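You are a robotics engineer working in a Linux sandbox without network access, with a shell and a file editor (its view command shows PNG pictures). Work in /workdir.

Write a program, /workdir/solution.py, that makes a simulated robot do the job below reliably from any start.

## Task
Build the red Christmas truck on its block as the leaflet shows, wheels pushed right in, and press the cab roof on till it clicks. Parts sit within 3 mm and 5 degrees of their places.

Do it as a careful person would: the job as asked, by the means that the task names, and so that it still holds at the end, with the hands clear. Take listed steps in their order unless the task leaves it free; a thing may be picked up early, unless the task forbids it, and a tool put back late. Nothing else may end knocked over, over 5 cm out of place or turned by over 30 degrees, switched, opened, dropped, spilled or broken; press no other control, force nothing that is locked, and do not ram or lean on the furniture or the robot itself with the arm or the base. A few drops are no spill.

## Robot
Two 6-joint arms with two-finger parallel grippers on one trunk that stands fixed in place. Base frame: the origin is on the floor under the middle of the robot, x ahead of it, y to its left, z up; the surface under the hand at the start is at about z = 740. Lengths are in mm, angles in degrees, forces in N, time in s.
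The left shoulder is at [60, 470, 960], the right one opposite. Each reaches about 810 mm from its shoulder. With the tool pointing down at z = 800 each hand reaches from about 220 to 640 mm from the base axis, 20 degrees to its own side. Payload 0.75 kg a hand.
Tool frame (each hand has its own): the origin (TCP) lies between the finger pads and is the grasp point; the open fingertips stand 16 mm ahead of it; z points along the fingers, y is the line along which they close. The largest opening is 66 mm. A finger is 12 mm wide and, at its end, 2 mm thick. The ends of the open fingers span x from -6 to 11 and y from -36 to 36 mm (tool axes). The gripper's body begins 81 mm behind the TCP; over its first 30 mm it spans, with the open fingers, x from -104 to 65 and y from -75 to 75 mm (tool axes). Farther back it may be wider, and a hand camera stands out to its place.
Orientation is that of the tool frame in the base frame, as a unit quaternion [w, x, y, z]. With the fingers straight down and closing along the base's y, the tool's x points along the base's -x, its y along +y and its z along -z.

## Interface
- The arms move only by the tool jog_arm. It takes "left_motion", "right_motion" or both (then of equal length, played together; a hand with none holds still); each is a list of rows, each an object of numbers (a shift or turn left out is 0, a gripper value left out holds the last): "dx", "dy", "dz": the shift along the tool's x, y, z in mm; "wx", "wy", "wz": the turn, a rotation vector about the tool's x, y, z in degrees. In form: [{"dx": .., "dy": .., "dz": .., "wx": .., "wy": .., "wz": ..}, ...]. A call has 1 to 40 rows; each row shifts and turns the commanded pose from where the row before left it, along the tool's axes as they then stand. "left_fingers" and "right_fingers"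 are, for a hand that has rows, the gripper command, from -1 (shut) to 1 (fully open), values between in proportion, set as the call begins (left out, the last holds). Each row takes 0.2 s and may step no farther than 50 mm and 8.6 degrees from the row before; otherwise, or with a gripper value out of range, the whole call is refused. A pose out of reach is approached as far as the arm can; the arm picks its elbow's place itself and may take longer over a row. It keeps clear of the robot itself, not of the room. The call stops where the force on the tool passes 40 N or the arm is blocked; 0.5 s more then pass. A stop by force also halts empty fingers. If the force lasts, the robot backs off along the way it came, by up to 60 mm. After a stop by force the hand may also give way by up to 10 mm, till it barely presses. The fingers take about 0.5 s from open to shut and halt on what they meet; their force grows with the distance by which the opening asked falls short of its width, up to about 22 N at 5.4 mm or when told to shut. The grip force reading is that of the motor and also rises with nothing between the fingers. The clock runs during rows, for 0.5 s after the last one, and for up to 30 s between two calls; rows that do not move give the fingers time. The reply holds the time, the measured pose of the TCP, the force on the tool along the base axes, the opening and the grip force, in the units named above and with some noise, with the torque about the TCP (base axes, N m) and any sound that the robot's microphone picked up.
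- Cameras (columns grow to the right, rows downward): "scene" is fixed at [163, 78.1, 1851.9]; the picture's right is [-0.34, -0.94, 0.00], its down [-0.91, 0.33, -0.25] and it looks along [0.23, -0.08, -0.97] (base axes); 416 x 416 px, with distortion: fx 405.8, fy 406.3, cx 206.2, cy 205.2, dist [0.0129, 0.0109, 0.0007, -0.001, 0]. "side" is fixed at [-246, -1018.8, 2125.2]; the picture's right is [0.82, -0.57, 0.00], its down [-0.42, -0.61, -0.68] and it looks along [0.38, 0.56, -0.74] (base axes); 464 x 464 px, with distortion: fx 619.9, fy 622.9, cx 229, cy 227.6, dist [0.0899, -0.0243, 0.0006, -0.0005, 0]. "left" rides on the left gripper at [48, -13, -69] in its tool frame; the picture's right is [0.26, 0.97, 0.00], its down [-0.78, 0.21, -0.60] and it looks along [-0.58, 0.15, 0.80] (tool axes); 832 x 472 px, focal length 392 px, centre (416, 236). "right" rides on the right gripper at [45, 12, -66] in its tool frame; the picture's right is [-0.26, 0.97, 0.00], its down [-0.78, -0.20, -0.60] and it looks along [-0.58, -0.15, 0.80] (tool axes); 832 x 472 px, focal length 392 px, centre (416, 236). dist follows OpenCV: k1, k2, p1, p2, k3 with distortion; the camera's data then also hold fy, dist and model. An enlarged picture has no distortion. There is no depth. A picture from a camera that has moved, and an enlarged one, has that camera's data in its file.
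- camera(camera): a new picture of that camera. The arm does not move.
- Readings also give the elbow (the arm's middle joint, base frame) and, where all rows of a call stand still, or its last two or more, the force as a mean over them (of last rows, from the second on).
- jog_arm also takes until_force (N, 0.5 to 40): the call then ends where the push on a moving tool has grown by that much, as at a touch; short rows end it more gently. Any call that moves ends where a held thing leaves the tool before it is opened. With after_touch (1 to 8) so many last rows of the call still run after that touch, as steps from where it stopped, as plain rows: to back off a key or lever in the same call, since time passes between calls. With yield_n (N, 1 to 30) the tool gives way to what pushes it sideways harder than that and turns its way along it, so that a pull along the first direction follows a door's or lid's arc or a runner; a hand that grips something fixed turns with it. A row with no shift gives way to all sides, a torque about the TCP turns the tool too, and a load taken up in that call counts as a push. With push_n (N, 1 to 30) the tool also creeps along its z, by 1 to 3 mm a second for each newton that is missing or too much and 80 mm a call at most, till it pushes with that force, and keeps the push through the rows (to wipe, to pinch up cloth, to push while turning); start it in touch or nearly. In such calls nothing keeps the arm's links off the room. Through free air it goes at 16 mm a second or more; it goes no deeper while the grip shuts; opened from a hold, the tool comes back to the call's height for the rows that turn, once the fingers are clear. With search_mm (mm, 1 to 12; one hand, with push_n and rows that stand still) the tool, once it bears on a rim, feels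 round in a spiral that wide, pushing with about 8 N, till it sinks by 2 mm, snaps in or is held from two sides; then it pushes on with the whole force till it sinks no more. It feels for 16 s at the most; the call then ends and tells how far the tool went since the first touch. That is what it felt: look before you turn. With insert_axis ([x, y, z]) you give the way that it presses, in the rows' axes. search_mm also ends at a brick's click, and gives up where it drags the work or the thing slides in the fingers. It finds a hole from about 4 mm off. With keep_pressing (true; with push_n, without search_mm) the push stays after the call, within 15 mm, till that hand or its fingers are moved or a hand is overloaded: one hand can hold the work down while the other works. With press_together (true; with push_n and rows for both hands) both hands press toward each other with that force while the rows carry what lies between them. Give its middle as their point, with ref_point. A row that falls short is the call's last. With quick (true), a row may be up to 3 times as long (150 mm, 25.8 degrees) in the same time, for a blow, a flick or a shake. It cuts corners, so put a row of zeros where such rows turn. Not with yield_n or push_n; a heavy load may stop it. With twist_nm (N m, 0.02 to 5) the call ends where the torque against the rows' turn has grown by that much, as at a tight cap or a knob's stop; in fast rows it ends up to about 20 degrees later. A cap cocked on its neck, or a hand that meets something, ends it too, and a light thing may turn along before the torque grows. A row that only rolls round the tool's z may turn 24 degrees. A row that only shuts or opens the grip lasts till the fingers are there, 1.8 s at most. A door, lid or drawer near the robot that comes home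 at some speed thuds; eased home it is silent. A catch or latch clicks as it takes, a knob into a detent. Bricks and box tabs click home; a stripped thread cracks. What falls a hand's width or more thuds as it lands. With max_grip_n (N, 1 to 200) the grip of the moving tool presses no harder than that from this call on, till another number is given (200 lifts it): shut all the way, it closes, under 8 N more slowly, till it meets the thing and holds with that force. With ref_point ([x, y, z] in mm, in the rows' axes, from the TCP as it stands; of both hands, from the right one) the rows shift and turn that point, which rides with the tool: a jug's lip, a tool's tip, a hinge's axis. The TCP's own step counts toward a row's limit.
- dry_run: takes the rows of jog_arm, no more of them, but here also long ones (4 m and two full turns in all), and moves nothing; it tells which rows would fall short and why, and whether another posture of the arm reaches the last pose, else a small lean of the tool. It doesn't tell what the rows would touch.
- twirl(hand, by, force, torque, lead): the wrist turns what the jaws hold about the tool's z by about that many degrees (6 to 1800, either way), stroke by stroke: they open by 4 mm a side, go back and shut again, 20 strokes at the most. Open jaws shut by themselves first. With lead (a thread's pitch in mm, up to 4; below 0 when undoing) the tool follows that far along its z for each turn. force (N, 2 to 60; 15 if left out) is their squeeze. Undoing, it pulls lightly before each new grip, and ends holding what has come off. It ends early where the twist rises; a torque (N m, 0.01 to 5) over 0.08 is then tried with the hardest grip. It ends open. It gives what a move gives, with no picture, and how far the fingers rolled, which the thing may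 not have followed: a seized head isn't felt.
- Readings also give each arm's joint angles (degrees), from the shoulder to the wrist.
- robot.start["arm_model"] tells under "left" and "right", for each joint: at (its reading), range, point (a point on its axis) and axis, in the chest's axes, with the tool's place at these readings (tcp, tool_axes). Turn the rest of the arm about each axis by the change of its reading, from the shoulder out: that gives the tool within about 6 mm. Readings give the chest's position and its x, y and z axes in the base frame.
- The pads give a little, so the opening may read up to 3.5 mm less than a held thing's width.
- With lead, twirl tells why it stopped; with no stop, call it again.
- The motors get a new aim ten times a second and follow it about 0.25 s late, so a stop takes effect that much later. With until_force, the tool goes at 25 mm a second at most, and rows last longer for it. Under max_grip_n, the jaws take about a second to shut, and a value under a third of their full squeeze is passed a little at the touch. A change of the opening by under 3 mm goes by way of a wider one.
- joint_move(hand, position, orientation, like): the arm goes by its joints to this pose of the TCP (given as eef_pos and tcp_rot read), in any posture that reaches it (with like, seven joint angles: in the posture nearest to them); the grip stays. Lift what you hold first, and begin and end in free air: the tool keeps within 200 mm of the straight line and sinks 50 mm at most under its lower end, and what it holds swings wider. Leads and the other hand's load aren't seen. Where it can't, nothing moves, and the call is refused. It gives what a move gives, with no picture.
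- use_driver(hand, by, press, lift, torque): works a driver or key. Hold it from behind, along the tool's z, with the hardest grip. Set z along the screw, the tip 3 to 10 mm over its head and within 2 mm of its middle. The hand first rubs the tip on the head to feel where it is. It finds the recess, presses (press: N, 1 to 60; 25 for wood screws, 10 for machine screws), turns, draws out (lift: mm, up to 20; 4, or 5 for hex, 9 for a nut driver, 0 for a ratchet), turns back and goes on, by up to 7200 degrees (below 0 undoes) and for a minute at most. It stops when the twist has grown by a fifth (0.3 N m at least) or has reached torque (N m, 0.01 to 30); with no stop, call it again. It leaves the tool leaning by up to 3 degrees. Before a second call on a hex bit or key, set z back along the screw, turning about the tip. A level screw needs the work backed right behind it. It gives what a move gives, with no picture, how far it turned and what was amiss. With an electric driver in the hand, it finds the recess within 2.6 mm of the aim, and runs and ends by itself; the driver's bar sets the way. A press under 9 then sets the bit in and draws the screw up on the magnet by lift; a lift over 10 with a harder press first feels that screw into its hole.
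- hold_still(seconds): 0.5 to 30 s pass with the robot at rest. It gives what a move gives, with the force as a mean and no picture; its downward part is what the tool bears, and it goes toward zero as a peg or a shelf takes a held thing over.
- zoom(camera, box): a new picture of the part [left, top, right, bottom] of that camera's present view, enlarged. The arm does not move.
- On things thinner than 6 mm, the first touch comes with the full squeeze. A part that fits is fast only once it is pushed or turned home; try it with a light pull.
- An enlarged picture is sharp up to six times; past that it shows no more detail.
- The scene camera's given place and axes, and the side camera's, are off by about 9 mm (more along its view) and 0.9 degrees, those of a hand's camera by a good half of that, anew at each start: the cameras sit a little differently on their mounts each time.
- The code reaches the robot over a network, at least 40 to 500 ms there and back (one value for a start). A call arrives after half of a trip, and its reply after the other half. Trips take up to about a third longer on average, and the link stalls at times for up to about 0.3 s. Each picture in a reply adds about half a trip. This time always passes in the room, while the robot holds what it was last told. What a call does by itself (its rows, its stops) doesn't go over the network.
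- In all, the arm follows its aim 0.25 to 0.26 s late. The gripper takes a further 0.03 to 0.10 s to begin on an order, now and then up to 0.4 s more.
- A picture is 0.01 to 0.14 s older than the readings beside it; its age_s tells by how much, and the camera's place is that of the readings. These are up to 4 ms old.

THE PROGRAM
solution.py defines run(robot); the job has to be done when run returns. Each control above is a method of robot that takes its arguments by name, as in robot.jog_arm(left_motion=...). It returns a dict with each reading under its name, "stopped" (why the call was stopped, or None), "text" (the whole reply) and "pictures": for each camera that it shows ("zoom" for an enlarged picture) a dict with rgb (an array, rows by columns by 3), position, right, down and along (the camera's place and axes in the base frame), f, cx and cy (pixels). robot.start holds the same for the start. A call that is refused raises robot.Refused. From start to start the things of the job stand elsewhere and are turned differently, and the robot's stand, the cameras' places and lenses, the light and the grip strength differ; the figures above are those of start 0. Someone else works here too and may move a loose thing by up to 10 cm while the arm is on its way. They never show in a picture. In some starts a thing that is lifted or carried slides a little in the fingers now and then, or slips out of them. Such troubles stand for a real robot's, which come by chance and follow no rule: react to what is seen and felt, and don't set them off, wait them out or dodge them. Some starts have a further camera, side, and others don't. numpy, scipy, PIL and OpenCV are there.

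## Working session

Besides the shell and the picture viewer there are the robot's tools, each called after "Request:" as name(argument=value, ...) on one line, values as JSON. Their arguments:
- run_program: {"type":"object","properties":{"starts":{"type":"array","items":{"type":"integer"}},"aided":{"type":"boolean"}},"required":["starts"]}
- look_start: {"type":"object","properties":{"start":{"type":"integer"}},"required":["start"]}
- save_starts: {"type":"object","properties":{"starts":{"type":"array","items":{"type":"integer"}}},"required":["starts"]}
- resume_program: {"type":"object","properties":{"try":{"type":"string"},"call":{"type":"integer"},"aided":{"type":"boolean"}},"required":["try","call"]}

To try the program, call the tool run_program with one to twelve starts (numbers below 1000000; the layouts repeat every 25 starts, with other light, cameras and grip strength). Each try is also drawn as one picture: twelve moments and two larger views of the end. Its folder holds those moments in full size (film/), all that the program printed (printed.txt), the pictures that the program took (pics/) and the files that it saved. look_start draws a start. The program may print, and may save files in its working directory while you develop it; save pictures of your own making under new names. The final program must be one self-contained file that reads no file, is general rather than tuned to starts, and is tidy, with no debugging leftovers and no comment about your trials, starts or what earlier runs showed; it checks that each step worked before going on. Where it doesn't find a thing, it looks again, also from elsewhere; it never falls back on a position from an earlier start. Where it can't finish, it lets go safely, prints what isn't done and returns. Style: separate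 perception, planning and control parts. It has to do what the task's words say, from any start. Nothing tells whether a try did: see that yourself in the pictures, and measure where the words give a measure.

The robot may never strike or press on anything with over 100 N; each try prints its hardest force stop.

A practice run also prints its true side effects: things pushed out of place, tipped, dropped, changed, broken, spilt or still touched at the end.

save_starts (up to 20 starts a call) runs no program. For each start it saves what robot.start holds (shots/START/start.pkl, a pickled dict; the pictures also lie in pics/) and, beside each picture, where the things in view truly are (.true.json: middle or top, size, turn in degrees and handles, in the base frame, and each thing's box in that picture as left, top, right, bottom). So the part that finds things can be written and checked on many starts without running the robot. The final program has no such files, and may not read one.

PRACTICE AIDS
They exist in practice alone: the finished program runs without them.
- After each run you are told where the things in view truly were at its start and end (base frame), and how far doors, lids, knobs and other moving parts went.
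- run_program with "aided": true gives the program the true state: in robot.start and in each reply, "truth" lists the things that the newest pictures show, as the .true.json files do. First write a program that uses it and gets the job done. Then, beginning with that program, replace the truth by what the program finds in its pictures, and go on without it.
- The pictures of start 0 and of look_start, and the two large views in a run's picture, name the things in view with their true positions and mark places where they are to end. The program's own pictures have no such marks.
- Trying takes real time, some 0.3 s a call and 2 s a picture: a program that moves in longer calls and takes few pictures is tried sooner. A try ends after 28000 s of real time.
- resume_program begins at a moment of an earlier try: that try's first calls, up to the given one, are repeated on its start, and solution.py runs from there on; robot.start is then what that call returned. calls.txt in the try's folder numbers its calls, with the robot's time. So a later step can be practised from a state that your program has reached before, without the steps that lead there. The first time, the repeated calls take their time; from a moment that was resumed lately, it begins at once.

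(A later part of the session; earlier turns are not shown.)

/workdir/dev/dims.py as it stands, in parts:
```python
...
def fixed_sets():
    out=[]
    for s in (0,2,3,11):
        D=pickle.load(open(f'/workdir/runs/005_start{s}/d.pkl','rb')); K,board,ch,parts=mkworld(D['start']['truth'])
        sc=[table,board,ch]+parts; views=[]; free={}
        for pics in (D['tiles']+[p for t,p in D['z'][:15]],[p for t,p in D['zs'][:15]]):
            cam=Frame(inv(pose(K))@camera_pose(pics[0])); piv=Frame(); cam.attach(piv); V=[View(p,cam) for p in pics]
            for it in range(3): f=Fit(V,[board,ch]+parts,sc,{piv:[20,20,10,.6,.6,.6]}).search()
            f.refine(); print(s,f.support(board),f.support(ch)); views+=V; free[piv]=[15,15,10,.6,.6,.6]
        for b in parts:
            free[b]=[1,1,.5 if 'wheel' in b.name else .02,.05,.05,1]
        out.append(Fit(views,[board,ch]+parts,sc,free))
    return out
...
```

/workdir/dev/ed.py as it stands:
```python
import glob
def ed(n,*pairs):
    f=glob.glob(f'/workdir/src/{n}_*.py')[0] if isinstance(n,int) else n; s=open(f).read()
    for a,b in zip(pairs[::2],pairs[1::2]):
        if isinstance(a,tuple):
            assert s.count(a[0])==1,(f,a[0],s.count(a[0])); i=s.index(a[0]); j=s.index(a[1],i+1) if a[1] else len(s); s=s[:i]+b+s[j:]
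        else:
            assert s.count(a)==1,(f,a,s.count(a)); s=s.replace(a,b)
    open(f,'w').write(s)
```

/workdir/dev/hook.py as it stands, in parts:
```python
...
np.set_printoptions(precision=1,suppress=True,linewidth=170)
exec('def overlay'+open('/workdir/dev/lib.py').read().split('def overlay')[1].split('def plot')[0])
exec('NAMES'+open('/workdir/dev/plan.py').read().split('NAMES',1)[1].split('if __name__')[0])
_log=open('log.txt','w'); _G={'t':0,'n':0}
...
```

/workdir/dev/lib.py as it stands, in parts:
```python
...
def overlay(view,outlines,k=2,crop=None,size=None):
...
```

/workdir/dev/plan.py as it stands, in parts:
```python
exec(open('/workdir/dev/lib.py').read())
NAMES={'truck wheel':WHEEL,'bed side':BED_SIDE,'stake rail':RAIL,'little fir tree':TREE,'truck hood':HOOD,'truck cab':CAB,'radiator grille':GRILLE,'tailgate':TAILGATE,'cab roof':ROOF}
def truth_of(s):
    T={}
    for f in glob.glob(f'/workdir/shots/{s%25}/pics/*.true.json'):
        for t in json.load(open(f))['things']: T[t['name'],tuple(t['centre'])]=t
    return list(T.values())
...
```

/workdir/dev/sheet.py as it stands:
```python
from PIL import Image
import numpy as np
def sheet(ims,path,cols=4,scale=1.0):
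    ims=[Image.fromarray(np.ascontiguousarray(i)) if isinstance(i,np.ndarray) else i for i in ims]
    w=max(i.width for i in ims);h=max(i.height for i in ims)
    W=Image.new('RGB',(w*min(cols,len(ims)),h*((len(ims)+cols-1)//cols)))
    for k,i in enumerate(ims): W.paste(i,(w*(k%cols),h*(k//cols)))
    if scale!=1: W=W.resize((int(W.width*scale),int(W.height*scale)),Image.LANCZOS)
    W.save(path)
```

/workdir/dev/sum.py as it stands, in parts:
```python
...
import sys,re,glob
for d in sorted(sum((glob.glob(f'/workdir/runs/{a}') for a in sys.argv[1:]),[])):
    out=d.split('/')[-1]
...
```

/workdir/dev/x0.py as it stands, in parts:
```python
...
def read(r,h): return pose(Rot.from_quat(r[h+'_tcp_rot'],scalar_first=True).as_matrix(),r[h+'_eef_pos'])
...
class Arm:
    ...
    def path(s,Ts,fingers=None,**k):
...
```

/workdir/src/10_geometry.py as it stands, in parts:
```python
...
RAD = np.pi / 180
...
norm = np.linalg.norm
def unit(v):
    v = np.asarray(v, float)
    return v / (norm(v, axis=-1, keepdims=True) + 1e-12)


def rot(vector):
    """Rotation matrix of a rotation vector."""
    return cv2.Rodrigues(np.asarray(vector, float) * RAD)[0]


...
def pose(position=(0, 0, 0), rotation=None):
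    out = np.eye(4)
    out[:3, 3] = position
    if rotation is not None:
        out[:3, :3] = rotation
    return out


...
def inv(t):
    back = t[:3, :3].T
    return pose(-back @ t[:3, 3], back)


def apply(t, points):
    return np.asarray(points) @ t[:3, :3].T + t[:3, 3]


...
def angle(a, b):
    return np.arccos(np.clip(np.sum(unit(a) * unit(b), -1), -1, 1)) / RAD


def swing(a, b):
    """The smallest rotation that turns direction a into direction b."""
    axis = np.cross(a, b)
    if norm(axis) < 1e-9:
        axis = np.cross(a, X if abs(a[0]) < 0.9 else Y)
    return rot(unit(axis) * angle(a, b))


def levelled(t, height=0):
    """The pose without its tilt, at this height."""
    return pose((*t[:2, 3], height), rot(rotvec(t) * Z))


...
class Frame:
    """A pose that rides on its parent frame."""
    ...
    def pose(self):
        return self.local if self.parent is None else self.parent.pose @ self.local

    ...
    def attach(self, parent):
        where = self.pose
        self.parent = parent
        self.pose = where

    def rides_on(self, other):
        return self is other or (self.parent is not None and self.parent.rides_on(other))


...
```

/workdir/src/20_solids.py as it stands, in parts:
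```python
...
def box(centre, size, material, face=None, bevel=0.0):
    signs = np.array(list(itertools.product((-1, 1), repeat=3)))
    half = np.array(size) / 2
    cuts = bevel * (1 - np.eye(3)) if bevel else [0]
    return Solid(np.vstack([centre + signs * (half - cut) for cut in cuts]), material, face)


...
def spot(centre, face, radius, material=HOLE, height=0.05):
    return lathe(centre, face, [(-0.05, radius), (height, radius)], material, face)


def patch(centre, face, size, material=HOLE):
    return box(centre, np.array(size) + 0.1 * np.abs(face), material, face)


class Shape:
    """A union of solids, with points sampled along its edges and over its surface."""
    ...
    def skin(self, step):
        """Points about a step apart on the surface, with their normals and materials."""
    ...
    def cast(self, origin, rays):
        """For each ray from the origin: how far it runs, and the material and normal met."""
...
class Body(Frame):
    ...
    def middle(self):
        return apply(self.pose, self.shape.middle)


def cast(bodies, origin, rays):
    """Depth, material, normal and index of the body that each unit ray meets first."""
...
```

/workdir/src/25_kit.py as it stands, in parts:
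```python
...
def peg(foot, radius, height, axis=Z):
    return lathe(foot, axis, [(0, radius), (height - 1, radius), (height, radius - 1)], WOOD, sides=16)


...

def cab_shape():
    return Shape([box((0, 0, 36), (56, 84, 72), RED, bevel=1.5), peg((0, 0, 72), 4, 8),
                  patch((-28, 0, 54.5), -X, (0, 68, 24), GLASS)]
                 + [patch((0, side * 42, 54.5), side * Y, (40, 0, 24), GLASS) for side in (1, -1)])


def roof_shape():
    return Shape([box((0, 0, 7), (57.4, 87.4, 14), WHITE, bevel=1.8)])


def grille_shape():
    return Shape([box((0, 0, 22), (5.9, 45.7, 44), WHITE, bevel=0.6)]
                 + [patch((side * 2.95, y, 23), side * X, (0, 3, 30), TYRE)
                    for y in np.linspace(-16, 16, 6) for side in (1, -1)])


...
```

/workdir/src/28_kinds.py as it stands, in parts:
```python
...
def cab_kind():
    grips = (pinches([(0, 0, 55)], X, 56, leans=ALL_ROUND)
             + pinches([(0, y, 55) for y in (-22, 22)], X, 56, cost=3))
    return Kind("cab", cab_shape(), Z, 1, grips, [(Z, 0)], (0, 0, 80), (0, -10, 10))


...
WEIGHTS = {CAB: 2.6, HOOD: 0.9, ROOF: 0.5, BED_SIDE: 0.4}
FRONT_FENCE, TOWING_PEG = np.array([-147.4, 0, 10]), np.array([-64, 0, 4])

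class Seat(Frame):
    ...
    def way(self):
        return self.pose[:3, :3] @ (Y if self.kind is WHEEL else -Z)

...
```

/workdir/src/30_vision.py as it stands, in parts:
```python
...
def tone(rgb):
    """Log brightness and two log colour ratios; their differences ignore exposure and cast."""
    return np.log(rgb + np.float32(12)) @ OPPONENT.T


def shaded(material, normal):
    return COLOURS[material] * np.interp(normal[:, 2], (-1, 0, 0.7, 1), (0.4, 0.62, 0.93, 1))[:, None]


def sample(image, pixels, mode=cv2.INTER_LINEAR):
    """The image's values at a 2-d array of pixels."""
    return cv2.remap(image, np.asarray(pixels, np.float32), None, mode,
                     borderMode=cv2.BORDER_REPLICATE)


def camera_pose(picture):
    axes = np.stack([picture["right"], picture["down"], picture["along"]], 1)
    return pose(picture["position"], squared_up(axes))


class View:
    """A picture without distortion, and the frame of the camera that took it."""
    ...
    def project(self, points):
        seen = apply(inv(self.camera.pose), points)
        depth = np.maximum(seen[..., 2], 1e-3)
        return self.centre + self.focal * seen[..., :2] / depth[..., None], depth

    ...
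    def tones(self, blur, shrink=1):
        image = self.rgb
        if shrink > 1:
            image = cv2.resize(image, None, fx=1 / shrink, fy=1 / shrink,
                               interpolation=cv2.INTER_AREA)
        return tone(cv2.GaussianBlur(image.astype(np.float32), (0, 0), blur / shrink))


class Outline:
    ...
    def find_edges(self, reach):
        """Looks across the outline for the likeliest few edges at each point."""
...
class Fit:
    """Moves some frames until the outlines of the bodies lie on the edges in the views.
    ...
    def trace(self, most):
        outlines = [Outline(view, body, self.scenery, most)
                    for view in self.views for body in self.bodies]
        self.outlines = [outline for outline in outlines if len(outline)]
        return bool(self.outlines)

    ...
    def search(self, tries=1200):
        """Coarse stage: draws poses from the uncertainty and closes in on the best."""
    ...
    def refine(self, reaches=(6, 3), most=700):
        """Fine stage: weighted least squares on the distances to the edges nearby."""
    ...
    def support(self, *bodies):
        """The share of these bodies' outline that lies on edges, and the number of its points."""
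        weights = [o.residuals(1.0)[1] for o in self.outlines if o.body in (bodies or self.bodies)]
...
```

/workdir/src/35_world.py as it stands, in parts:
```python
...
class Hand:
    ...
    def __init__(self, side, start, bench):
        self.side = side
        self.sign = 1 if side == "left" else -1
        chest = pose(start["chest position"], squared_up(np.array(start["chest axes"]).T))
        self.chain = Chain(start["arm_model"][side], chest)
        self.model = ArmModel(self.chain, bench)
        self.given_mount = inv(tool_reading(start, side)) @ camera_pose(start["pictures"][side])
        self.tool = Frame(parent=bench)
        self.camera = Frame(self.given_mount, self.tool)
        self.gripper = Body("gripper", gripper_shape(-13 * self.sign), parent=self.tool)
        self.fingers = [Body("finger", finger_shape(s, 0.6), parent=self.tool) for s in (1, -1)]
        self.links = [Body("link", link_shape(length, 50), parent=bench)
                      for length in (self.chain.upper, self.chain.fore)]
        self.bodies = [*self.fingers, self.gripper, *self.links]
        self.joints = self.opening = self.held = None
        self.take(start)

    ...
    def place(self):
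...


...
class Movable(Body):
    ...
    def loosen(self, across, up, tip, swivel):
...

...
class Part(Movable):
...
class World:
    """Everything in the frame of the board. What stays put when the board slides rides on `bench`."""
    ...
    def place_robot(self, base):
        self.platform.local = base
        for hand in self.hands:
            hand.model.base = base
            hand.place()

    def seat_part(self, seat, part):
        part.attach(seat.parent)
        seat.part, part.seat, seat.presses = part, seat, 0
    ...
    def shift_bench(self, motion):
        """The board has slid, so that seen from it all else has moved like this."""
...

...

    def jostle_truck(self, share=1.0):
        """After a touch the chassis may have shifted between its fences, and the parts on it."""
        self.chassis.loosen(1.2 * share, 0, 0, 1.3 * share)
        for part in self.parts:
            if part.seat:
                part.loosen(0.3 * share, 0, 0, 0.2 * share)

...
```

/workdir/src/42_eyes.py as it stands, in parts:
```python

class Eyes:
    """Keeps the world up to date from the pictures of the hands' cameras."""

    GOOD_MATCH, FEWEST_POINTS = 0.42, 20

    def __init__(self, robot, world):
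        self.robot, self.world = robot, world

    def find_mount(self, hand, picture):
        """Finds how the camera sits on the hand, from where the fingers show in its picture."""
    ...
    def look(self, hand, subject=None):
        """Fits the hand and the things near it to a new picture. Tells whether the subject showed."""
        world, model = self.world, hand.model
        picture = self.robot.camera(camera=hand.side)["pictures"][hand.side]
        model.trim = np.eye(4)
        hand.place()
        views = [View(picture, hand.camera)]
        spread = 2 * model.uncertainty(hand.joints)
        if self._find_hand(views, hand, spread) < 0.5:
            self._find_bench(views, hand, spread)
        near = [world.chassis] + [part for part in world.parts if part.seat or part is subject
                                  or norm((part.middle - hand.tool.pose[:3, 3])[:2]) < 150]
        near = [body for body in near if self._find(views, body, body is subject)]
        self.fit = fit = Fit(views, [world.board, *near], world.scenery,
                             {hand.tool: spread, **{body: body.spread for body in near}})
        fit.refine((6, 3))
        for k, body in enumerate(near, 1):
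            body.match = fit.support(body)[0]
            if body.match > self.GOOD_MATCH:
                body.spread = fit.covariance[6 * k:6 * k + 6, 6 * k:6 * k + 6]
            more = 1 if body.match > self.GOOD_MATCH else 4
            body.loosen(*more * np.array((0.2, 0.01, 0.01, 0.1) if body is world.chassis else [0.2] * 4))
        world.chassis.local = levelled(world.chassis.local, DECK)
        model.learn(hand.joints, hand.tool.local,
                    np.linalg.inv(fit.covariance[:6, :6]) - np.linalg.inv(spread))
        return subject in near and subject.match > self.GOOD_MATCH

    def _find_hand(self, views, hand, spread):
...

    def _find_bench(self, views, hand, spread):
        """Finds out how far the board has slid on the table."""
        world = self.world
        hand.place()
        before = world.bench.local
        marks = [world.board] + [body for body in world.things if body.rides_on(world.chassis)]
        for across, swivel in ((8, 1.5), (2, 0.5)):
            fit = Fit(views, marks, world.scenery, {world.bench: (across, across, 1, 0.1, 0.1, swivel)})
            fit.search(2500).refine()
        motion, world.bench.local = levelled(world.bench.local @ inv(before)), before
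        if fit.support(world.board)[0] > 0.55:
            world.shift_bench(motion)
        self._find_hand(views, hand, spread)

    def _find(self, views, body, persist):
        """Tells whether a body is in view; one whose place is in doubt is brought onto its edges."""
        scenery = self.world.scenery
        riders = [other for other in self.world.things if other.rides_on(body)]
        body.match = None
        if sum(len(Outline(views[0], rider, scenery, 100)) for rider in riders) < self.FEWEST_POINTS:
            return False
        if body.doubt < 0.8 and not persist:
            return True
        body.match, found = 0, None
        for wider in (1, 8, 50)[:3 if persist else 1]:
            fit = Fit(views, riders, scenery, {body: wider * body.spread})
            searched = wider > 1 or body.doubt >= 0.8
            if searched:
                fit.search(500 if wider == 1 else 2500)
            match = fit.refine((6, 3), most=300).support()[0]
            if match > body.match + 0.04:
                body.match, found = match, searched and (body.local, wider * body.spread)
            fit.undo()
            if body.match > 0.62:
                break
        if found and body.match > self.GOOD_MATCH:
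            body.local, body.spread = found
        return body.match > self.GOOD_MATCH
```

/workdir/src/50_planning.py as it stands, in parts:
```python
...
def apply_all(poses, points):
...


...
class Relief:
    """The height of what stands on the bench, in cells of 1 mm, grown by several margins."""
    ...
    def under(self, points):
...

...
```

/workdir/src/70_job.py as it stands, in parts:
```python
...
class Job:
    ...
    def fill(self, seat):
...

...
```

View /tmp/a.png

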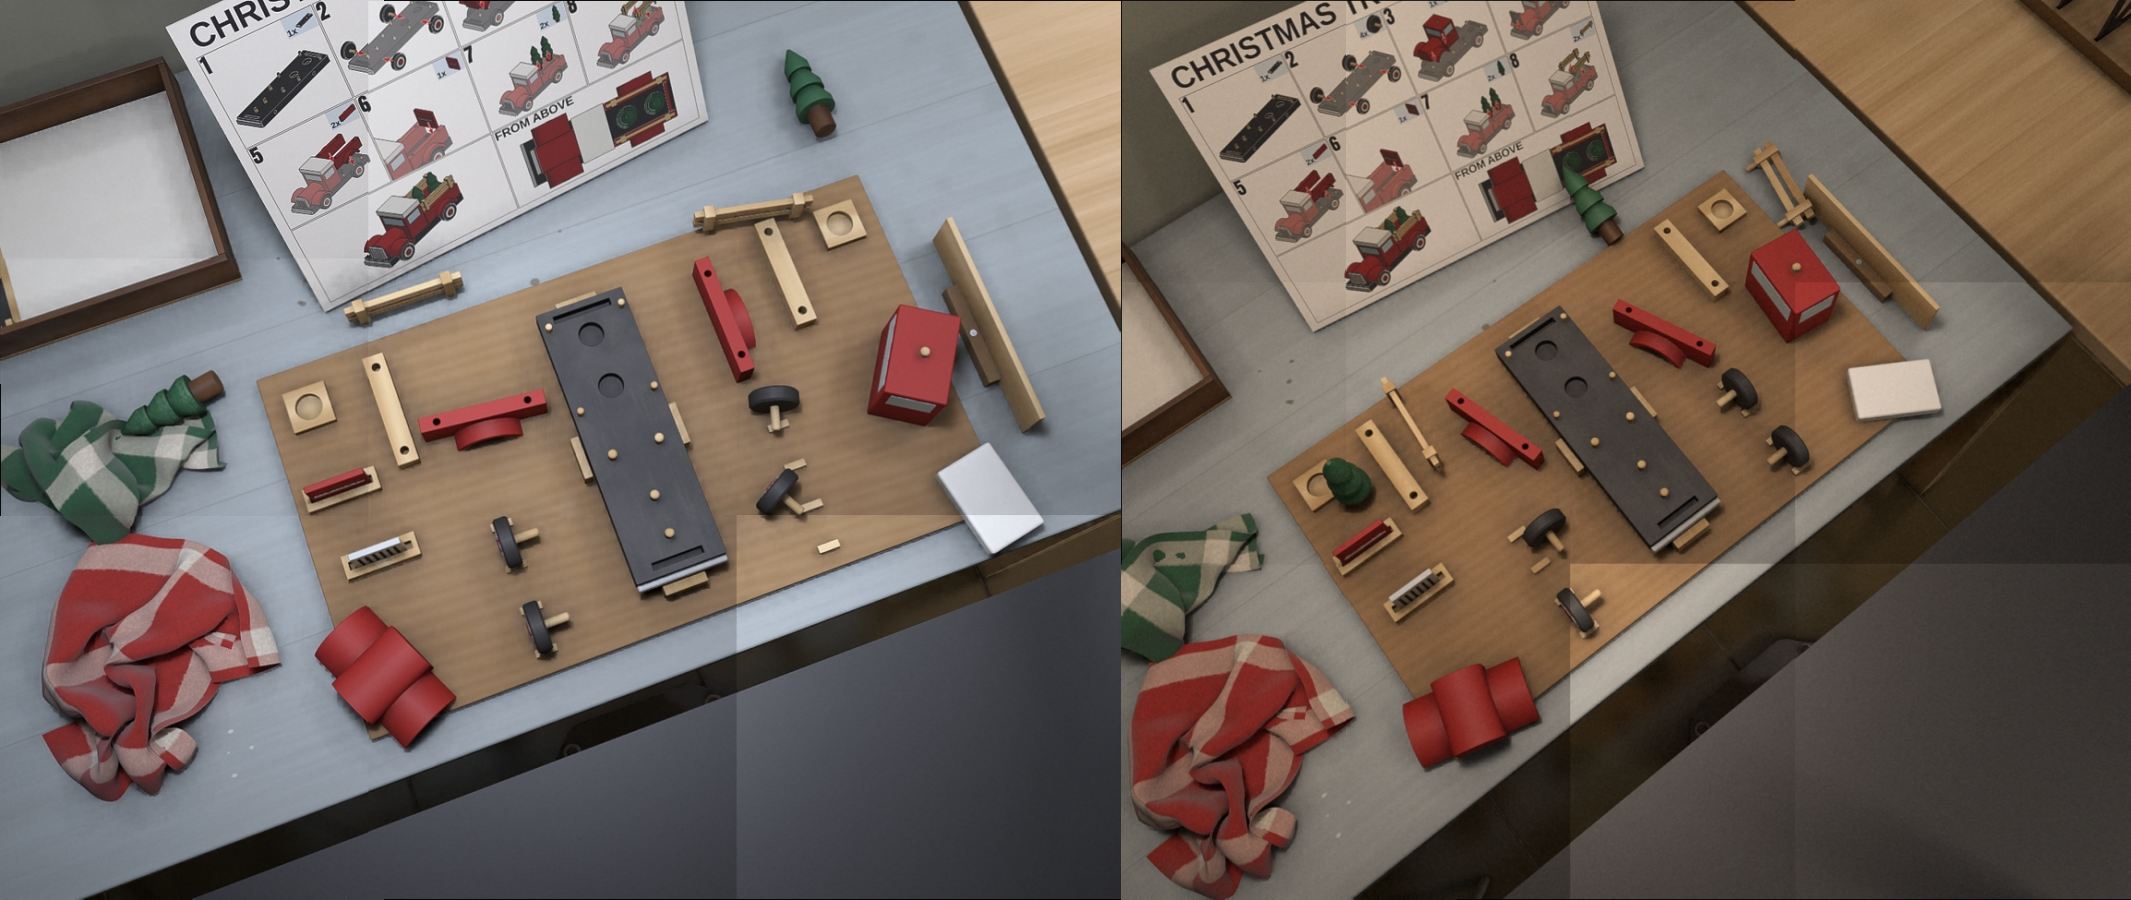

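```bash
cd /workdir && cat > src/55_survey.py <<'EOF'


# ======================================================================================
# Perception: finding the board and the loose parts
# ======================================================================================

BOARD_HEIGHT = 749
BENCH_LOW, BENCH_HIGH = np.array([-225, -470]), np.array([330, 430])


def likelihood(tones, expected, brightness_spread, colour_spread):
    spread = np.concatenate([np.full(np.shape(expected)[:-1] + (1,), brightness_spread),
                             colour_spread * (1 + 1.6 * np.abs(expected[..., 1:]))], -1)
    return np.exp(-0.5 * np.sum(((tones - expected) / spread) ** 2, -1)) / spread.prod(-1)


def blurred(image, width):
    return cv2.GaussianBlur(image.astype(np.float32), (0, 0), width)


class Finder:
    """Looks in one view for loose parts, where the colours are not those of the things known."""

    CELL = 1.7
    SURE, FAIR = 0.6, 0.38

    def __init__(self, world, view):
        self.world, self.view = world, view
        self.eye = view.camera.pose[:3, 3]
        self.shrink = self.CELL * view.focal[0] / self.eye[2]
        self.ground = Relief(world.things)
        self.ground.height = cv2.erode(self.ground.height, np.ones((5, 5)))
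        rgb = cv2.resize(view.rgb, None, fx=1 / self.shrink, fy=1 / self.shrink, interpolation=cv2.INTER_AREA)
        size = rgb.shape[:2]
        self.rays = view.rays((np.indices(size)[::-1].reshape(2, -1).T + 0.5) * self.shrink - 0.5)
        met = [cast(world.scenery, self.eye, rays) for rays in np.array_split(self.rays, 20)]
        depth, material, normal, _ = (np.concatenate(column) for column in zip(*met))
        spots = apply(inv(world.bench.pose), self.eye + depth[:, None] * self.rays)
        self.on_bench = (np.all((spots[:, :2] > BENCH_LOW) & (spots[:, :2] < BENCH_HIGH), 1)
                         & (spots[:, 2] < 130) & (material != ROBOT)).reshape(size)
        self.material = material.reshape(size)
        expected = tone(shaded(material, normal)).reshape(*size, 3)
        plain = (self.material == BOARD) if np.mean(material == BOARD) > 0.05 else self.on_bench
        self.tones = tone(rgb * np.median(shaded(material, normal)[plain.ravel()] / (rgb[plain] + 1.0), 0))
        self.usual = self._background(expected)
        self._evidence = {}

    def _background(self, expected):
        """How likely each pixel is without a part there, in the light that falls about it or in shadow."""
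        for material in (BOARD, TABLE):
            here = self.material == material
            if here.any():
                offset = self.tones - expected
                typical = np.median(offset[here], 0)
                fits = (here & (norm(offset - typical, axis=-1) < 0.2))[..., None]
                expected[here] += ((blurred(offset * fits, 18) + 0.02 * typical)
                                   / (blurred(fits, 18)[..., None] + 0.02))[here]
        plain = np.isin(self.material, (BOARD, TABLE))
        return 1 + np.where(plain, 0.8 * likelihood(self.tones, expected, 0.05, 0.04)
                            + 0.2 * likelihood(self.tones, expected - 0.25 * X, 0.16, 0.06),
                            likelihood(self.tones, expected, 0.2, 0.07))

    def evidence(self, material):
        """How much each pixel speaks for a side face and for a top face of this material."""
        if material not in self._evidence:
            side, top = tone(shaded([material] * 2, np.array([X, Z])))
            odds = np.array([likelihood(self.tones, side, 0.2, 0.07), likelihood(self.tones, top, 0.14, 0.07)])
            self._evidence[material] = np.clip(np.log((1 + odds) / self.usual) - 0.7, -2, 2)
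        taken = cv2.dilate((self.material == material).astype(np.uint8), np.ones((3, 3))) > 0
        return np.where(taken, np.minimum(self._evidence[material], -0.3), self._evidence[material])

    def claim(self, part):
        self.world.parts.append(part)
        _, material, _, owner = cast([part], self.eye, self.rays)
        self.material = np.where(owner >= 0, material, self.material.ravel()).reshape(self.material.shape)

    def _seeds(self, kind):
        """The rays to the likeliest spots: patches of the part's colour and of about its size."""
        signs = np.maximum(self.evidence(kind.shape.solids[0].material).max(0), 0) * self.on_bench
        width = kind.shape.radius / 3 / self.CELL
        blobs = blurred(signs, width) - blurred(signs, 2.5 * width)
        for _ in range(10):
            row, column = np.unravel_index(blobs.argmax(), blobs.shape)
            if blobs[row, column] > 0.04:
                yield self.rays[blobs.argmax()]
            cv2.circle(blobs, (int(column), int(row)), int(2.5 * width), 0, -1)

    def _lowered(self, shape, turns, rays):
        """Poses with the part's middle on these rays, as low as what is under it allows."""
        points = np.vstack([shape.skin(shape.radius / 5)[0], shape.corners[::len(shape.corners) // 60 + 1]])
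        offsets = (points - shape.middle) @ np.swapaxes(turns, 1, 2)
        heights = -offsets[..., 2].min(1)
        for again in (True, True, False):
            middles = self.eye + rays * ((heights - self.eye[2]) / rays[:, 2])[:, None]
            if again:
                heights = (self.ground.under(middles[:, None] + offsets) - offsets[..., 2]).max(1)
        poses = np.tile(np.eye(4), (len(rays), 1, 1))
        poses[:, :3, :3], poses[:, :3, 3] = turns, middles - turns @ shape.middle
        return poses

    def _maps(self, shape, blur):
        materials = np.unique(shape.skin(shape.radius / 11)[2])
        return materials, np.array([[blurred(face, blur / self.CELL) for face in self.evidence(material)]
                                    for material in materials])

    def _cover(self, shape, poses, maps):
        """The evidence at points of the part's skin for each pose, and the area that each point shows."""
        points, normals, materials = shape.skin(shape.radius / 11)
        points, normals = apply_all(poses, points), normals @ np.swapaxes(poses[:, :3, :3], 1, 2)
        facing = np.einsum("nmk,nk->nm", normals, unit(self.eye - poses[:, :3, 3]))
        cells = np.clip(((self.view.project(points)[0] + 0.5) / self.shrink).astype(int),
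                        0, np.subtract(self.material.shape[::-1], 1))
        return (maps[1][np.searchsorted(maps[0], materials), (normals[..., 2] > 0.5).astype(int),
                        cells[..., 1], cells[..., 0]], np.maximum(facing, 0))

    def _guesses(self, kind, seed):
        """A few unlike poses near a seed in which the part covers much of its colour."""
        shape, random, count = kind.shape, np.random.default_rng(0), 3000
        reach = self.eye[2] / -seed[2]
        rests = np.array([swing(up, Z) for up in (Z, Z, Z, X, -X, Y, -Y)] + [rot(180 * X)])
        family = random.integers(len(rests) + 3, size=count)
        leaning = family >= len(rests)
        turns = rot(np.outer(random.uniform(0, 360, count), Z)) @ rests[family % len(rests)]
        turns[leaning] = Rotation.random(leaning.sum(), random).as_matrix()
        rays = unit(seed + random.normal(size=(count, 3)) * shape.radius / 7 / reach)
        for blur in (5, 3.5, 2.5, 1.8, 1.2, 0.8):
            poses = self._lowered(shape, turns, rays)
            values, areas = self._cover(shape, poses, self._maps(shape, blur))
            scores = np.sum((values + 0.25 * blur - 0.15 * leaning[:, None]) * areas, 1)
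            best = self._unlike(kind, turns, scores, int(3 + 5 * blur))
            parents = np.repeat(best, 30)
            noise = random.normal(size=(len(parents), 6)) * (np.arange(len(parents)) % 30 > 0)[:, None]
            tipped = np.arange(len(parents)) % 3 == 2
            leaning = leaning[parents] | tipped
            noise[~leaning, 3:5] = 0
            turns = rot(noise[:, 3:] * (2, 2, 1) * blur / shape.radius / RAD) @ turns[parents]
            rays = unit(rays[parents] + noise[:, :3] * 0.7 * blur / reach)
        return poses[best[scores[best] > 0.6 * scores.max()]]

    @staticmethod
    def _unlike(kind, turns, scores, count):
        """The indices of the best attitudes that are not nearly the same."""
        scores, best = scores.copy(), []
        while len(best) < count and scores.max() > -np.inf:
            best.append(scores.argmax())
            twins = turns[best[-1]] @ kind.twins[:, :3, :3]
            scores[np.einsum("tij,nij->nt", twins, turns).max(1) > 1 + 2 * np.cos(25 * RAD)] = -np.inf
        return np.array(best)

    def judge(self, part):
        """Brings a part onto its edges and rates it by them and by its colour."""
        fit = Fit([self.view], [part], self.world.scenery + [part], {part: part.spread})
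        match, count = fit.search(300).refine((4, 3), most=300).support()
        values, areas = self._cover(part.shape, part.pose[None], self._maps(part.shape, 0.8))
        return match * np.average(values > -0.9, weights=areas) * (count > Eyes.FEWEST_POINTS)

    def _best(self, kind, poses):
        rated = [(0.0, None)]
        for where in poses:
            part = Part(kind, where)
            is_level = np.abs(where[2, :3]).max() > 0.9999
            part.loosen(1.2, 1 if is_level else 3, 2 if is_level else 8, 3)
            rated.append((self.judge(part) + 0.03 * is_level, part))
        return max(rated, key=lambda pair: pair[0])

    def find(self, kind):
        """Adds the parts of this kind that the world lacks, as far as they show."""
        world = self.world
        homes = [[where] for where in HOLDERS.get(kind, [])]
        homes += [[seat.pose] for seat in world.seats if seat.kind is kind and not seat.part]
        doubtful = []
        for poses in itertools.chain(homes, (self._guesses(kind, seed) for seed in self._seeds(kind))):
            rating, part = self._best(kind, poses)
            if rating > self.SURE:
                self._accept(part, rating)
            elif rating > self.FAIR:
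                doubtful.append((rating, part))
            if not world.lacks(kind):
                return
        for rating, part in sorted(doubtful, key=lambda pair: -pair[0]):
            if world.lacks(kind):
                self._accept(part, rating)

    def _accept(self, part, rating):
        points = apply(part.pose, part.shape.skin(5)[0])
        if all(np.mean(other.shape.distance(apply(inv(other.pose), points)) < 4) < 0.3
               for other in self.world.parts):
            part.match = rating
            self.claim(part)

    def find_all(self):
        for kind in (CAB, HOOD, BED_SIDE, ROOF, TREE, WHEEL, TAILGATE, GRILLE, RAIL):
            if self.world.lacks(kind):
                self.find(kind)


class Surveyor:
    """Looks over the whole bench with the scene camera, while the arms are out of its way."""

    PIXELS_PER_MM = 1.3

    def __init__(self, robot, world):
        self.robot, self.world = robot, world

    def _overview(self):
        return self.robot.camera(camera="scene")["pictures"]["scene"]

    def _mosaic(self, overview):
        """One sharp view of the bench, put together from enlargements of like exposure."""
        world = self.world
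        coarse = View(overview, world.scene_camera)
        zoom = self.PIXELS_PER_MM * norm(world.scene_camera.pose[:3, 3]) / coarse.focal[0]
        spots = np.mgrid[BENCH_LOW[0]:BENCH_HIGH[0]:30j, BENCH_LOW[1]:BENCH_HIGH[1]:40j, 0:1].reshape(3, -1).T
        pixels = np.clip(coarse.project(apply(world.bench.pose, spots))[0], 0, coarse.size - 1)
        low, side = pixels.min(0), np.round(coarse.size / zoom)
        size = (zoom * (pixels.max(0) - low)).astype(int)
        centre, focal = zoom * (coarse.centre - low), zoom * coarse.focal[0]

        def warped(view):
            scale = focal / view.focal
            return cv2.warpAffine(np.dstack([view.rgb, np.full(view.rgb.shape[:2], 255, np.uint8)]),
                                  np.c_[np.diag(scale), centre - scale * view.centre], size, flags=cv2.INTER_CUBIC)

        rgb = warped(coarse)[..., :3].copy()
        for cell in np.unique((pixels - low) // (side - 3), axis=0):
            corner = np.clip(np.round(low + cell * (side - 3) - 1), 0, coarse.size - side)
            picture = self.robot.zoom(camera="scene", box=[*corner.tolist(), *(corner + side).tolist()])
            tile = warped(View(picture["pictures"]["zoom"], None))
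            here = tile[..., 3] == 255
            rgb[here] = np.clip(tile[here, :3] * (rgb[here].mean(0) / tile[here, :3].mean(0)), 0, 255)
        return View({"rgb": rgb, "f": focal, "cx": centre[0] + 0.5, "cy": centre[1] + 0.5}, world.scene_camera)

    @staticmethod
    def _board_middle(overview):
        """Where in the robot's base frame a board-sized patch is warmer in colour than its border."""
        view = View(overview, Frame(camera_pose(overview)))
        spots = np.mgrid[0:1000:5, -700:700:5, BOARD_HEIGHT:BOARD_HEIGHT + 1][..., 0].transpose(1, 2, 0)
        warmth = sample(view.tones(1), view.project(spots)[0])[..., 2]
        inner, outer = (cv2.boxFilter(warmth, -1, size, normalize=False) for size in ((121, 69), (135, 83)))
        contrast = inner / (121 * 69) - (outer - inner) / (135 * 83 - 121 * 69)
        return spots[50:-50, 70:-70].reshape(-1, 3)[contrast[50:-50, 70:-70].argmax()]

    def find_board(self):
        """Finds where the scene camera and the robot are, seen from the board. Tells whether it did."""
        world, overview = self.world, self._overview()
        given, pivot = camera_pose(overview), Frame()
        world.scene_camera = camera = Frame(pose(-self._board_middle(overview)) @ given, pivot)
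        marks, scenery = [world.board, world.chassis], [world.table, world.board, world.chassis]
        for across, swivel in ((20, 4), (8, 1.5)):
            Fit([View(overview, camera)], marks, scenery, {pivot: (across, across, 12, 0.6, 0.6, swivel)}).search()
        view = self._mosaic(overview)
        for _ in range(2):
            fit = Fit([view], marks, scenery, {pivot: (5, 5, 12, 0.7, 0.7, 0.7)}).search().refine()
        camera.attach(world.bench)
        heading = levelled(camera.pose @ inv(given))[:3, :3]
        world.place_robot(pose(camera.pose[:3, 3] - heading @ given[:3, 3], heading))
        if fit.support()[0] < Eyes.GOOD_MATCH:
            return False
        for body, across, swivel in ((world.leaflet, 25, 8), (world.leaflet, 6, 2), (world.divider, 5, 2)):
            Fit([view], [body], world.things, {body: (across, across, 0.1, 0.1, 0.1, swivel)}).search().refine()
        self._find_parts(view)
        return True

    def survey(self):
        view = self._mosaic(self._overview())
        find_slide(self.world, [view], (4, 15, 40))
        self._find_parts(view)

    def _find_parts(self, view):
        world = self.world
        known = world.loose
        world.parts = [part for part in world.parts if part not in known]
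        finder = Finder(world, view)
        for part in known:
            part.loosen(1.2, 0.3, 0.5, 2)
            if finder.judge(part) > (finder.SURE + finder.FAIR) / 2:
                finder.claim(part)
        finder.find_all()
        world.jostle_truck(0.5)
        world.needs_survey = False
EOF
cat > /tmp/e.py <<'EOF'
import sys; sys.path.insert(0,'dev')
from ed import ed
ed(42,('    def _find_bench','    def _find(self'),'',
'''            self._find_bench(views, hand, spread)
''','''            hand.place()
            find_slide(world, views, (8,))
            self._find_hand(views, hand, spread)
''',
'class Eyes:','''def find_slide(world, views, distances):
    """Finds out whether the board has slid on the table, by about one of these distances."""
    before, best, found = world.bench.local, 0.55, None
    marks = [world.board] + [body for body in world.things if body.rides_on(world.chassis)]
    for distance in distances:
        for across in (distance, distance / 4):
            spread = (across, across, 1, 0.05, 0.05, min(across / 5, 3))
            fit = Fit(views, marks, world.scenery, {world.bench: spread}).search(2500).refine()
        if fit.support(world.board)[0] > best:
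            best, found = fit.support(world.board)[0] + 0.03, levelled(world.bench.local @ inv(before))
        world.bench.local = before
    if found is not None:
        world.shift_bench(found)


class Eyes:''',
'''        self.robot, self.world = robot, world
''','''        self.robot, self.world = robot, world
        self.last_view = None
''','''        views = [View(picture, hand.camera)]
''','''        self.last_view = View(picture, hand.camera)
        views = [self.last_view]
''')
ed(28,'FRONT_FENCE, TOW','''HOLDERS = {GRILLE: [pose((-25, 245, 2))], TAILGATE: [pose((45, 260, 2))],
           RAIL: [pose((100, y, 16)) for y in (195, -195)], TREE: [pose((130, y, 0)) for y in (265, -265)]}
FRONT_FENCE, TOW''')
ed(35,'''    def jostle_truck(''','''    def lacks(self, kind):
        return sum(part.kind is kind for part in self.parts) < sum(seat.kind is kind for seat in self.seats)

    def jostle_truck(''')
EOF
python /tmp/e.py; sed -n '/^def rot(/,/^def rotvec/p;/^def swing/,/^def squared/p' src/10_geometry.py
cat > dev/sv.py <<'EOF'
# offline survey test: python dev/sv.py RUNDIR...
__name__='x'; exec(open('/workdir/dev/plan.py').read())
class R:
    def __init__(s,D): s.D=D; s.k=0
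    def camera(s,camera): return {'pictures':{'scene':s.D['scene']}}
    def zoom(s,camera,box):
        T=s.D['tiles']; s.k+=1; return {'pictures':{'zoom':T[(s.k-1)%len(T)]}}
def report(W,truth):
    c=[t for t in truth if t['name']=='radiator grille'][0]['centre']; K=np.array([c[0]+25,c[1]-245,749]); out=[]; used=set()
    for t in truth:
        if t['name'] not in NAMES: continue
        P=[p for p in W.parts if p.kind is NAMES[t['name']]]; c=t['centre']-K
        p=min(P,key=lambda p:norm(p.middle-c)) if P else None
        if p is None or norm(p.middle-c)>30: out.append(f"MISS {t['name']} {c} t{t['tilt']}"); continue
        used.add(p); tl=angle(p.pose[:3,2],Z); yaw=np.degrees(np.arctan2(p.pose[1,0],p.pose[0,0])); n=len(p.kind.twins)
        if p.kind is WHEEL: tl=abs(90-angle(p.pose[:3,1],Z)); yaw=np.degrees(np.arctan2(p.pose[1,1],p.pose[0,1]))-90; n=1
        dy=(yaw-t['yaw']+180/n)%(360/n)-180/n if p.kind is not TREE and t['tilt']<20 else 0
        if norm(p.middle-c)>3 or abs(tl-t['tilt'])>4 or abs(dy)>4 or p.match<.6: out.append(f"{p.name} {p.match:.2f} d{(p.middle-c).round()} t{tl:.0f}/{t['tilt']:.0f} y{dy:.0f}")
    out+=[f'FALSE {p.name} {p.middle.round()} {p.match:.2f}' for p in W.parts if p not in used]
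    return re.sub(r'\.? +',' ',f"base{(W.platform.local[:3,3]+K).round()} "+'; '.join(out))
ims=[]
for d in sum((sorted(glob.glob(f'/workdir/runs/{a}')) for a in sys.argv[1:]),[]):
    D=pickle.load(open(d+'/d.pkl','rb')); s=int(d.split('start')[-1]); W=World(D['start']); S=Surveyor(R(D),W); V=[]
    for h in W.hands: h.bodies=[]
    f=S._find_parts; S._find_parts=lambda v:(V.append(v),f(v)); t0=time.time(); ok=S.find_board()
    print(s,ok,S.robot.k,f'{time.time()-t0:.0f}s',report(W,truth_of(s)),flush=True)
    F=Fit(V,W.parts+[W.leaflet,W.divider],W.things,{Frame():[1]*6}); F.trace(300); [o.find_edges(3) for o in F.outlines]
    im=overlay(V[0],F.outlines,1); cv2.imwrite(f'/tmp/sv{s}.png',im[...,::-1])
EOF
python dev/sv.py '005_start*'; python - <<'EOF'
import json,glob
for s in range(25):
    T={(t['name'],tuple(t['centre'])):t for f in glob.glob(f'/workdir/shots/{s}/pics/*.true.json') for t in json.load(open(f))['things']}.values()
    c=[t for t in T if t['name']=='radiator grille'][0]['centre']
    for t in T:
        x,y,z=t['centre'][0]-c[0]-25,t['centre'][1]-c[1]+245,t['centre'][2]-749
        if ('tree' in t['name'] and abs(x-130)<6 and abs(abs(y)-265)<6): print(s,t['name'],x,y,z,end='; ')
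EOF
```

```text
def rot(vector):
    """Rotation matrix of a rotation vector."""
    return cv2.Rodrigues(np.asarray(vector, float) * RAD)[0]


def rotvec(matrix):
def swing(a, b):
    """The smallest rotation that turns direction a into direction b."""
    axis = np.cross(a, b)
    if norm(axis) < 1e-9:
        axis = np.cross(a, X if abs(a[0]) < 0.9 else Y)
    return rot(unit(axis) * angle(a, b))


def levelled(t, height=0):
    """The pose without its tilt, at this height."""
    return pose((*t[:2, 3], height), rot(rotvec(t) * Z))


def squared_up(matrix):
21 little fir tree 130.0 -265.0 52.0; Traceback (most recent call last):
  File "/workdir/dev/sv.py", line 25, in <module>
    f=S._find_parts; S._find_parts=lambda v:(V.append(v),f(v)); t0=time.time(); ok=S.find_board()
                                                                                   ~~~~~~~~~~~~^^
  File "/workdir/src/55_survey.py", line 261, in find_board
    self._find_parts(view)
    ~~~~~~~~~~~~~~~~^^^^^^
  File "/workdir/dev/sv.py", line 25, in <lambda>
    f=S._find_parts; S._find_parts=lambda v:(V.append(v),f(v)); t0=time.time(); ok=S.find_board()
                                                         ~^^^
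  File "/workdir/src/55_survey.py", line 278, in _find_parts
    finder.find_all()
    ~~~~~~~~~~~~~~~^^
  File "/workdir/src/55_survey.py", line 194, in find_all
    self.find(kind)
    ~~~~~~~~~^^^^^^
  File "/workdir/src/55_survey.py", line 172, in find
    for poses in itertools.chain(homes, (self._guesses(kind, seed) for seed in self._seeds(kind))):
                 ~~~~~~~~~~~~~~~^^^^^^^^^^^^^^^^^^^^^^^^^^^^^^^^^^^^^^^^^^^^^^^^^^^^^^^^^^^^^^^^^^
  File "/workdir/src/55_survey.py", line 172, in <genexpr>
    for poses in itertools.chain(homes, (self._guesses(kind, seed) for seed in self._seeds(kind))):
                                         ~~~~~~~~~~~~~^^^^^^^^^^^^
  File "/workdir/src/55_survey.py", line 123, in _guesses
    turns = rot(np.outer(random.uniform(0, 360, count), Z)) @ rests[family % len(rests)]
            ~~~^^^^^^^^^^^^^^^^^^^^^^^^^^^^^^^^^^^^^^^^^^^^
  File "/workdir/src/10_geometry.py", line 38, in rot
    return cv2.Rodrigues(np.asarray(vector, float) * RAD)[0]
           ~~~~~~~~~~~~~^^^^^^^^^^^^^^^^^^^^^^^^^^^^^^^^^
cv2.error: OpenCV(4.12.0) /io/opencv/modules/calib3d/src/calibration_base.cpp:131: error: (-2:Unspecified error) in function 'void cv::Rodrigues(cv::InputArray, cv::OutputArray, cv::OutputArray)'
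> Input matrix must be 1x3 or 3x1 for a rotation vector, or 3x3 for a rotation matrix:
>     '((srcSz == Size(3, 1) || srcSz == Size(1, 3)) && srccn == 1) || (srcSz == Size(1, 1) && srccn == 3) || (srcSz == Size(3, 3) && srccn == 1)'
> where
>     'srcSz' is [3 x 3000]
```

```bash
cd /workdir && cat > /tmp/e.py <<'EOF'
import sys; sys.path.insert(0,'dev')
from ed import ed
ed(28,'pose((130, y, 0))','pose((130, y, 2))')
ed(10,'''    """Rotation matrix of a rotation vector."""
''','''    """Rotation matrix of a rotation vector, or of each of several."""
    if np.ndim(vector) > 1:
        return Rotation.from_rotvec(vector, degrees=True).as_matrix()
''')
EOF
python /tmp/e.py; python dev/sv.py '005_start*' 2>&1 | tail -12
```

```text
0 True 10 24s base[ 6 2 -5.] wheel 0.71 d[ 3 -3 -9.] t0/0 y-0; MISS stake rail [ 162 -185 22.] t0; cab 0.78 d[ 0 -0 -0.] t0/0 y-180; roof 0.55 d[12 11 24.] t143/0 y-89; FALSE stake rail [ 162 -157 47.] 0.46
11 True 9 19s base[ 4 11 5.] stake rail 0.65 d[-7 -8 7.] t5/57 y0; MISS little fir tree [194 270 41.] t0; wheel 0.66 d[ 3 -6 -9.] t7/0 y-2; stake rail 0.74 d[ 6 -9 0.] t150/0 y1; MISS little fir tree [ 50 -244 50.] t0; cab 0.84 d[ 0 -0 -0.] t0/0 y-180; roof 0.80 d[ 0 -1 -0.] t180/0 y-0
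2 True 11 25s base[ -3 -9 -12.] MISS little fir tree [100 239 50.] t0; wheel 0.67 d[ 1 -2 -4.] t0/0 y-0; stake rail 0.59 d[-1 1 3.] t66/64 y0; tree 0.50 d[ 1 -2 -8.] t84/70 y0; cab 0.84 d[ 0 -0 0.] t0/0 y-180; grille 0.79 d[ 7 1 -1.] t89/0 y180
3 True 10 22s base[-1 -8 9.] wheel 0.73 d[ 2 4 -8.] t1/0 y0; stake rail 0.70 d[-2 -1 3.] t97/101 y0; MISS little fir tree [193 302 41.] t0; MISS little fir tree [ 197 -337 41.] t0; grille 0.63 d[4 7 9.] t111/0 y179
```

```bash
cd /workdir && cat > /tmp/m.py <<'EOF'
exec(open('/workdir/dev/lib.py').read())
ims=[]
for s in (0,2,3,11):
    D=pickle.load(open(f'/workdir/runs/005_start{s}/d.pkl','rb'))
    for k in ('z','zs'):
        for t,p in D[k]:
            if 'truck cab' in str(t):
                d=p['position']-t['centre']; a=(np.degrees(np.arctan2(d[1],d[0]))-t['yaw']+180)%360-180
                im=p['rgb'][60:-60,60:-60].copy(); im=cv2.resize(im,(260,260)); cv2.putText(im,f'{s} az{a:.0f}',(3,18),0,.6,(255,255,0),2); ims.append(im)
cv2.imwrite('/tmp/a.png',np.vstack([np.hstack(ims[:4]),np.hstack(ims[4:])])[...,::-1])
EOF
python /tmp/m.py
```

```text
(no output)
```

View /tmp/a.png

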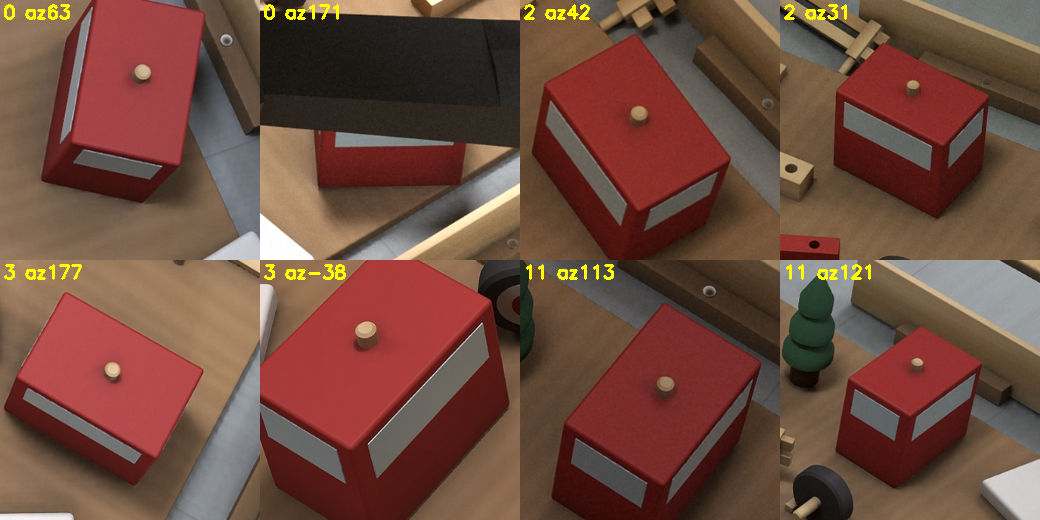

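```bash
cd /workdir && cat > /tmp/e.py <<'EOF'
import sys; sys.path.insert(0,'dev')
from ed import ed
ed(28,'cab_shape(), Z, 1,','cab_shape(), Z, 2,')
ed(25,('def cab_shape','def grille_shape'),'''def cab_shape():
    solids = [box((0, 0, 36), (56, 84, 72), RED, bevel=1.5), peg((0, 0, 72), 4, 8)]
    for side in (1, -1):
        solids += [patch((side * 28, 0, 54.5), side * X, (0, 68, 24), GLASS),
                   patch((0, side * 42, 54.5), side * Y, (40, 0, 24), GLASS)]
    return Shape(solids)


def roof_shape():
    return Shape([box((0, 0, 7), (57.4, 87.4, 14), WHITE, bevel=1.8), spot((0, 0, 0), -Z, 4.2, SLATE)])


''')
ed(55,'width = kind.shape.radius / 3 / self.CELL','width = np.median(kind.shape.high - kind.shape.low) / 3.5 / self.CELL',
'int(2.5 * width), 0, -1)','int(0.7 * kind.shape.radius / self.CELL), 0, -1)')
EOF
python /tmp/e.py; cat > /tmp/m.py <<'EOF'
import sys
src=open('/workdir/dev/sv.py').read(); exec(src.split('ims=[]')[0])
for s in (0,2,3,11):
    D=pickle.load(open(f'/workdir/runs/005_start{s}/d.pkl','rb')); W=World(D['start']); S=Surveyor(R(D),W); V=[]
    for h in W.hands: h.bodies=[]
    S._find_parts=V.append; S.find_board(); F=Finder(W,V[0]); fill(W,truth_of(s))
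    d,m,n,o=cast(W.things,F.eye,F.rays); T=F.tones.reshape(-1,3); sh=F.material.shape; out=''
    for name in 'TABLE GREEN RED TYRE WHITE WOOD'.split():
        M=eval(name); k=(cv2.erode(((m==M)&((o>5)|(M==TABLE))).reshape(sh).astype('uint8'),np.ones((2,2))).ravel()>0)
        for lab,kk in (('t',k&(n[:,2]>.5)),('s',k&(n[:,2]<=.5))):
            if kk.sum()>5: out+=f" {name[:2]}{lab}{(100*np.median(T[kk]-tone(shaded([M],np.array([Z if lab=='t' else X]))),0)).round().astype(int)}"
    print(s,re.sub(r'\[ ','[',re.sub(' +',' ',out)))
    for p in W.parts:
        if p.kind in (TREE,WHEEL):
            L=F._lowered(p.shape,p.pose[None,:3,:3],unit(p.middle-F.eye)[None])[0]; v,a=F._cover(p.shape,p.pose[None],F._maps(p.shape,.8)); print(' ',p.name[0],round((L-p.pose)[2,3]),round(np.average(v>-.9,weights=a),2),end='')
    print()
EOF
python /tmp/m.py
```

```text
0  TAt[6 12 20] TAs[-70 26 34] REt[10 -35 13] REs[-20 -8 25] TYt[3 8 13] TYs[-18 24 34] WHt[-2 6 15] WHs[-18 13 19] WOt[3 1 -1] WOs[-18 11 8]
  w 0 0.87  w 0 0.84  w 0 0.88  w 0 0.86
2  TAt[3 9 18] TAs[-64 25 41] GRs[9 27 2] REt[6 -23 14] REs[-20 4 31] TYt[3 7 13] TYs[-15 25 31] WHt[7 1 11] WHs[-22 11 18] WOt[9 -4 -4] WOs[-14 10 12]
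  w 0 0.82  w 0 0.82  t 0 0.97  w 0 0.82  w 0 0.82
3  TAt[3 9 20] TAs[-81 17 31] GRs[18 29 -2] REt[14 -39 14] REs[-19 -10 27] TYt[2 6 14] TYs[-15 18 27] WHt[9 3 14] WHs[-19 19 28] WOt[-1 -4 -3] WOs[-10 4 3]
  w 0 0.87  w 0 0.74  t 0 0.98  w 0 0.89  w 0 0.9  t 0 0.94
11  TAt[7 10 18] TAs[-58 36 48] GRs[11 23 1] REt[12 -25 11] REs[-20 15 27] TYt[1 8 12] TYs[-20 23 23] WHt[14 4 12] WHs[-11 13 17] WOt[2 0 1] WOs[-14 11 11]
  w 0 0.94  w 0 0.83  t 0 0.98  w 0 0.8  w 0 0.85  t 0 0.95
```

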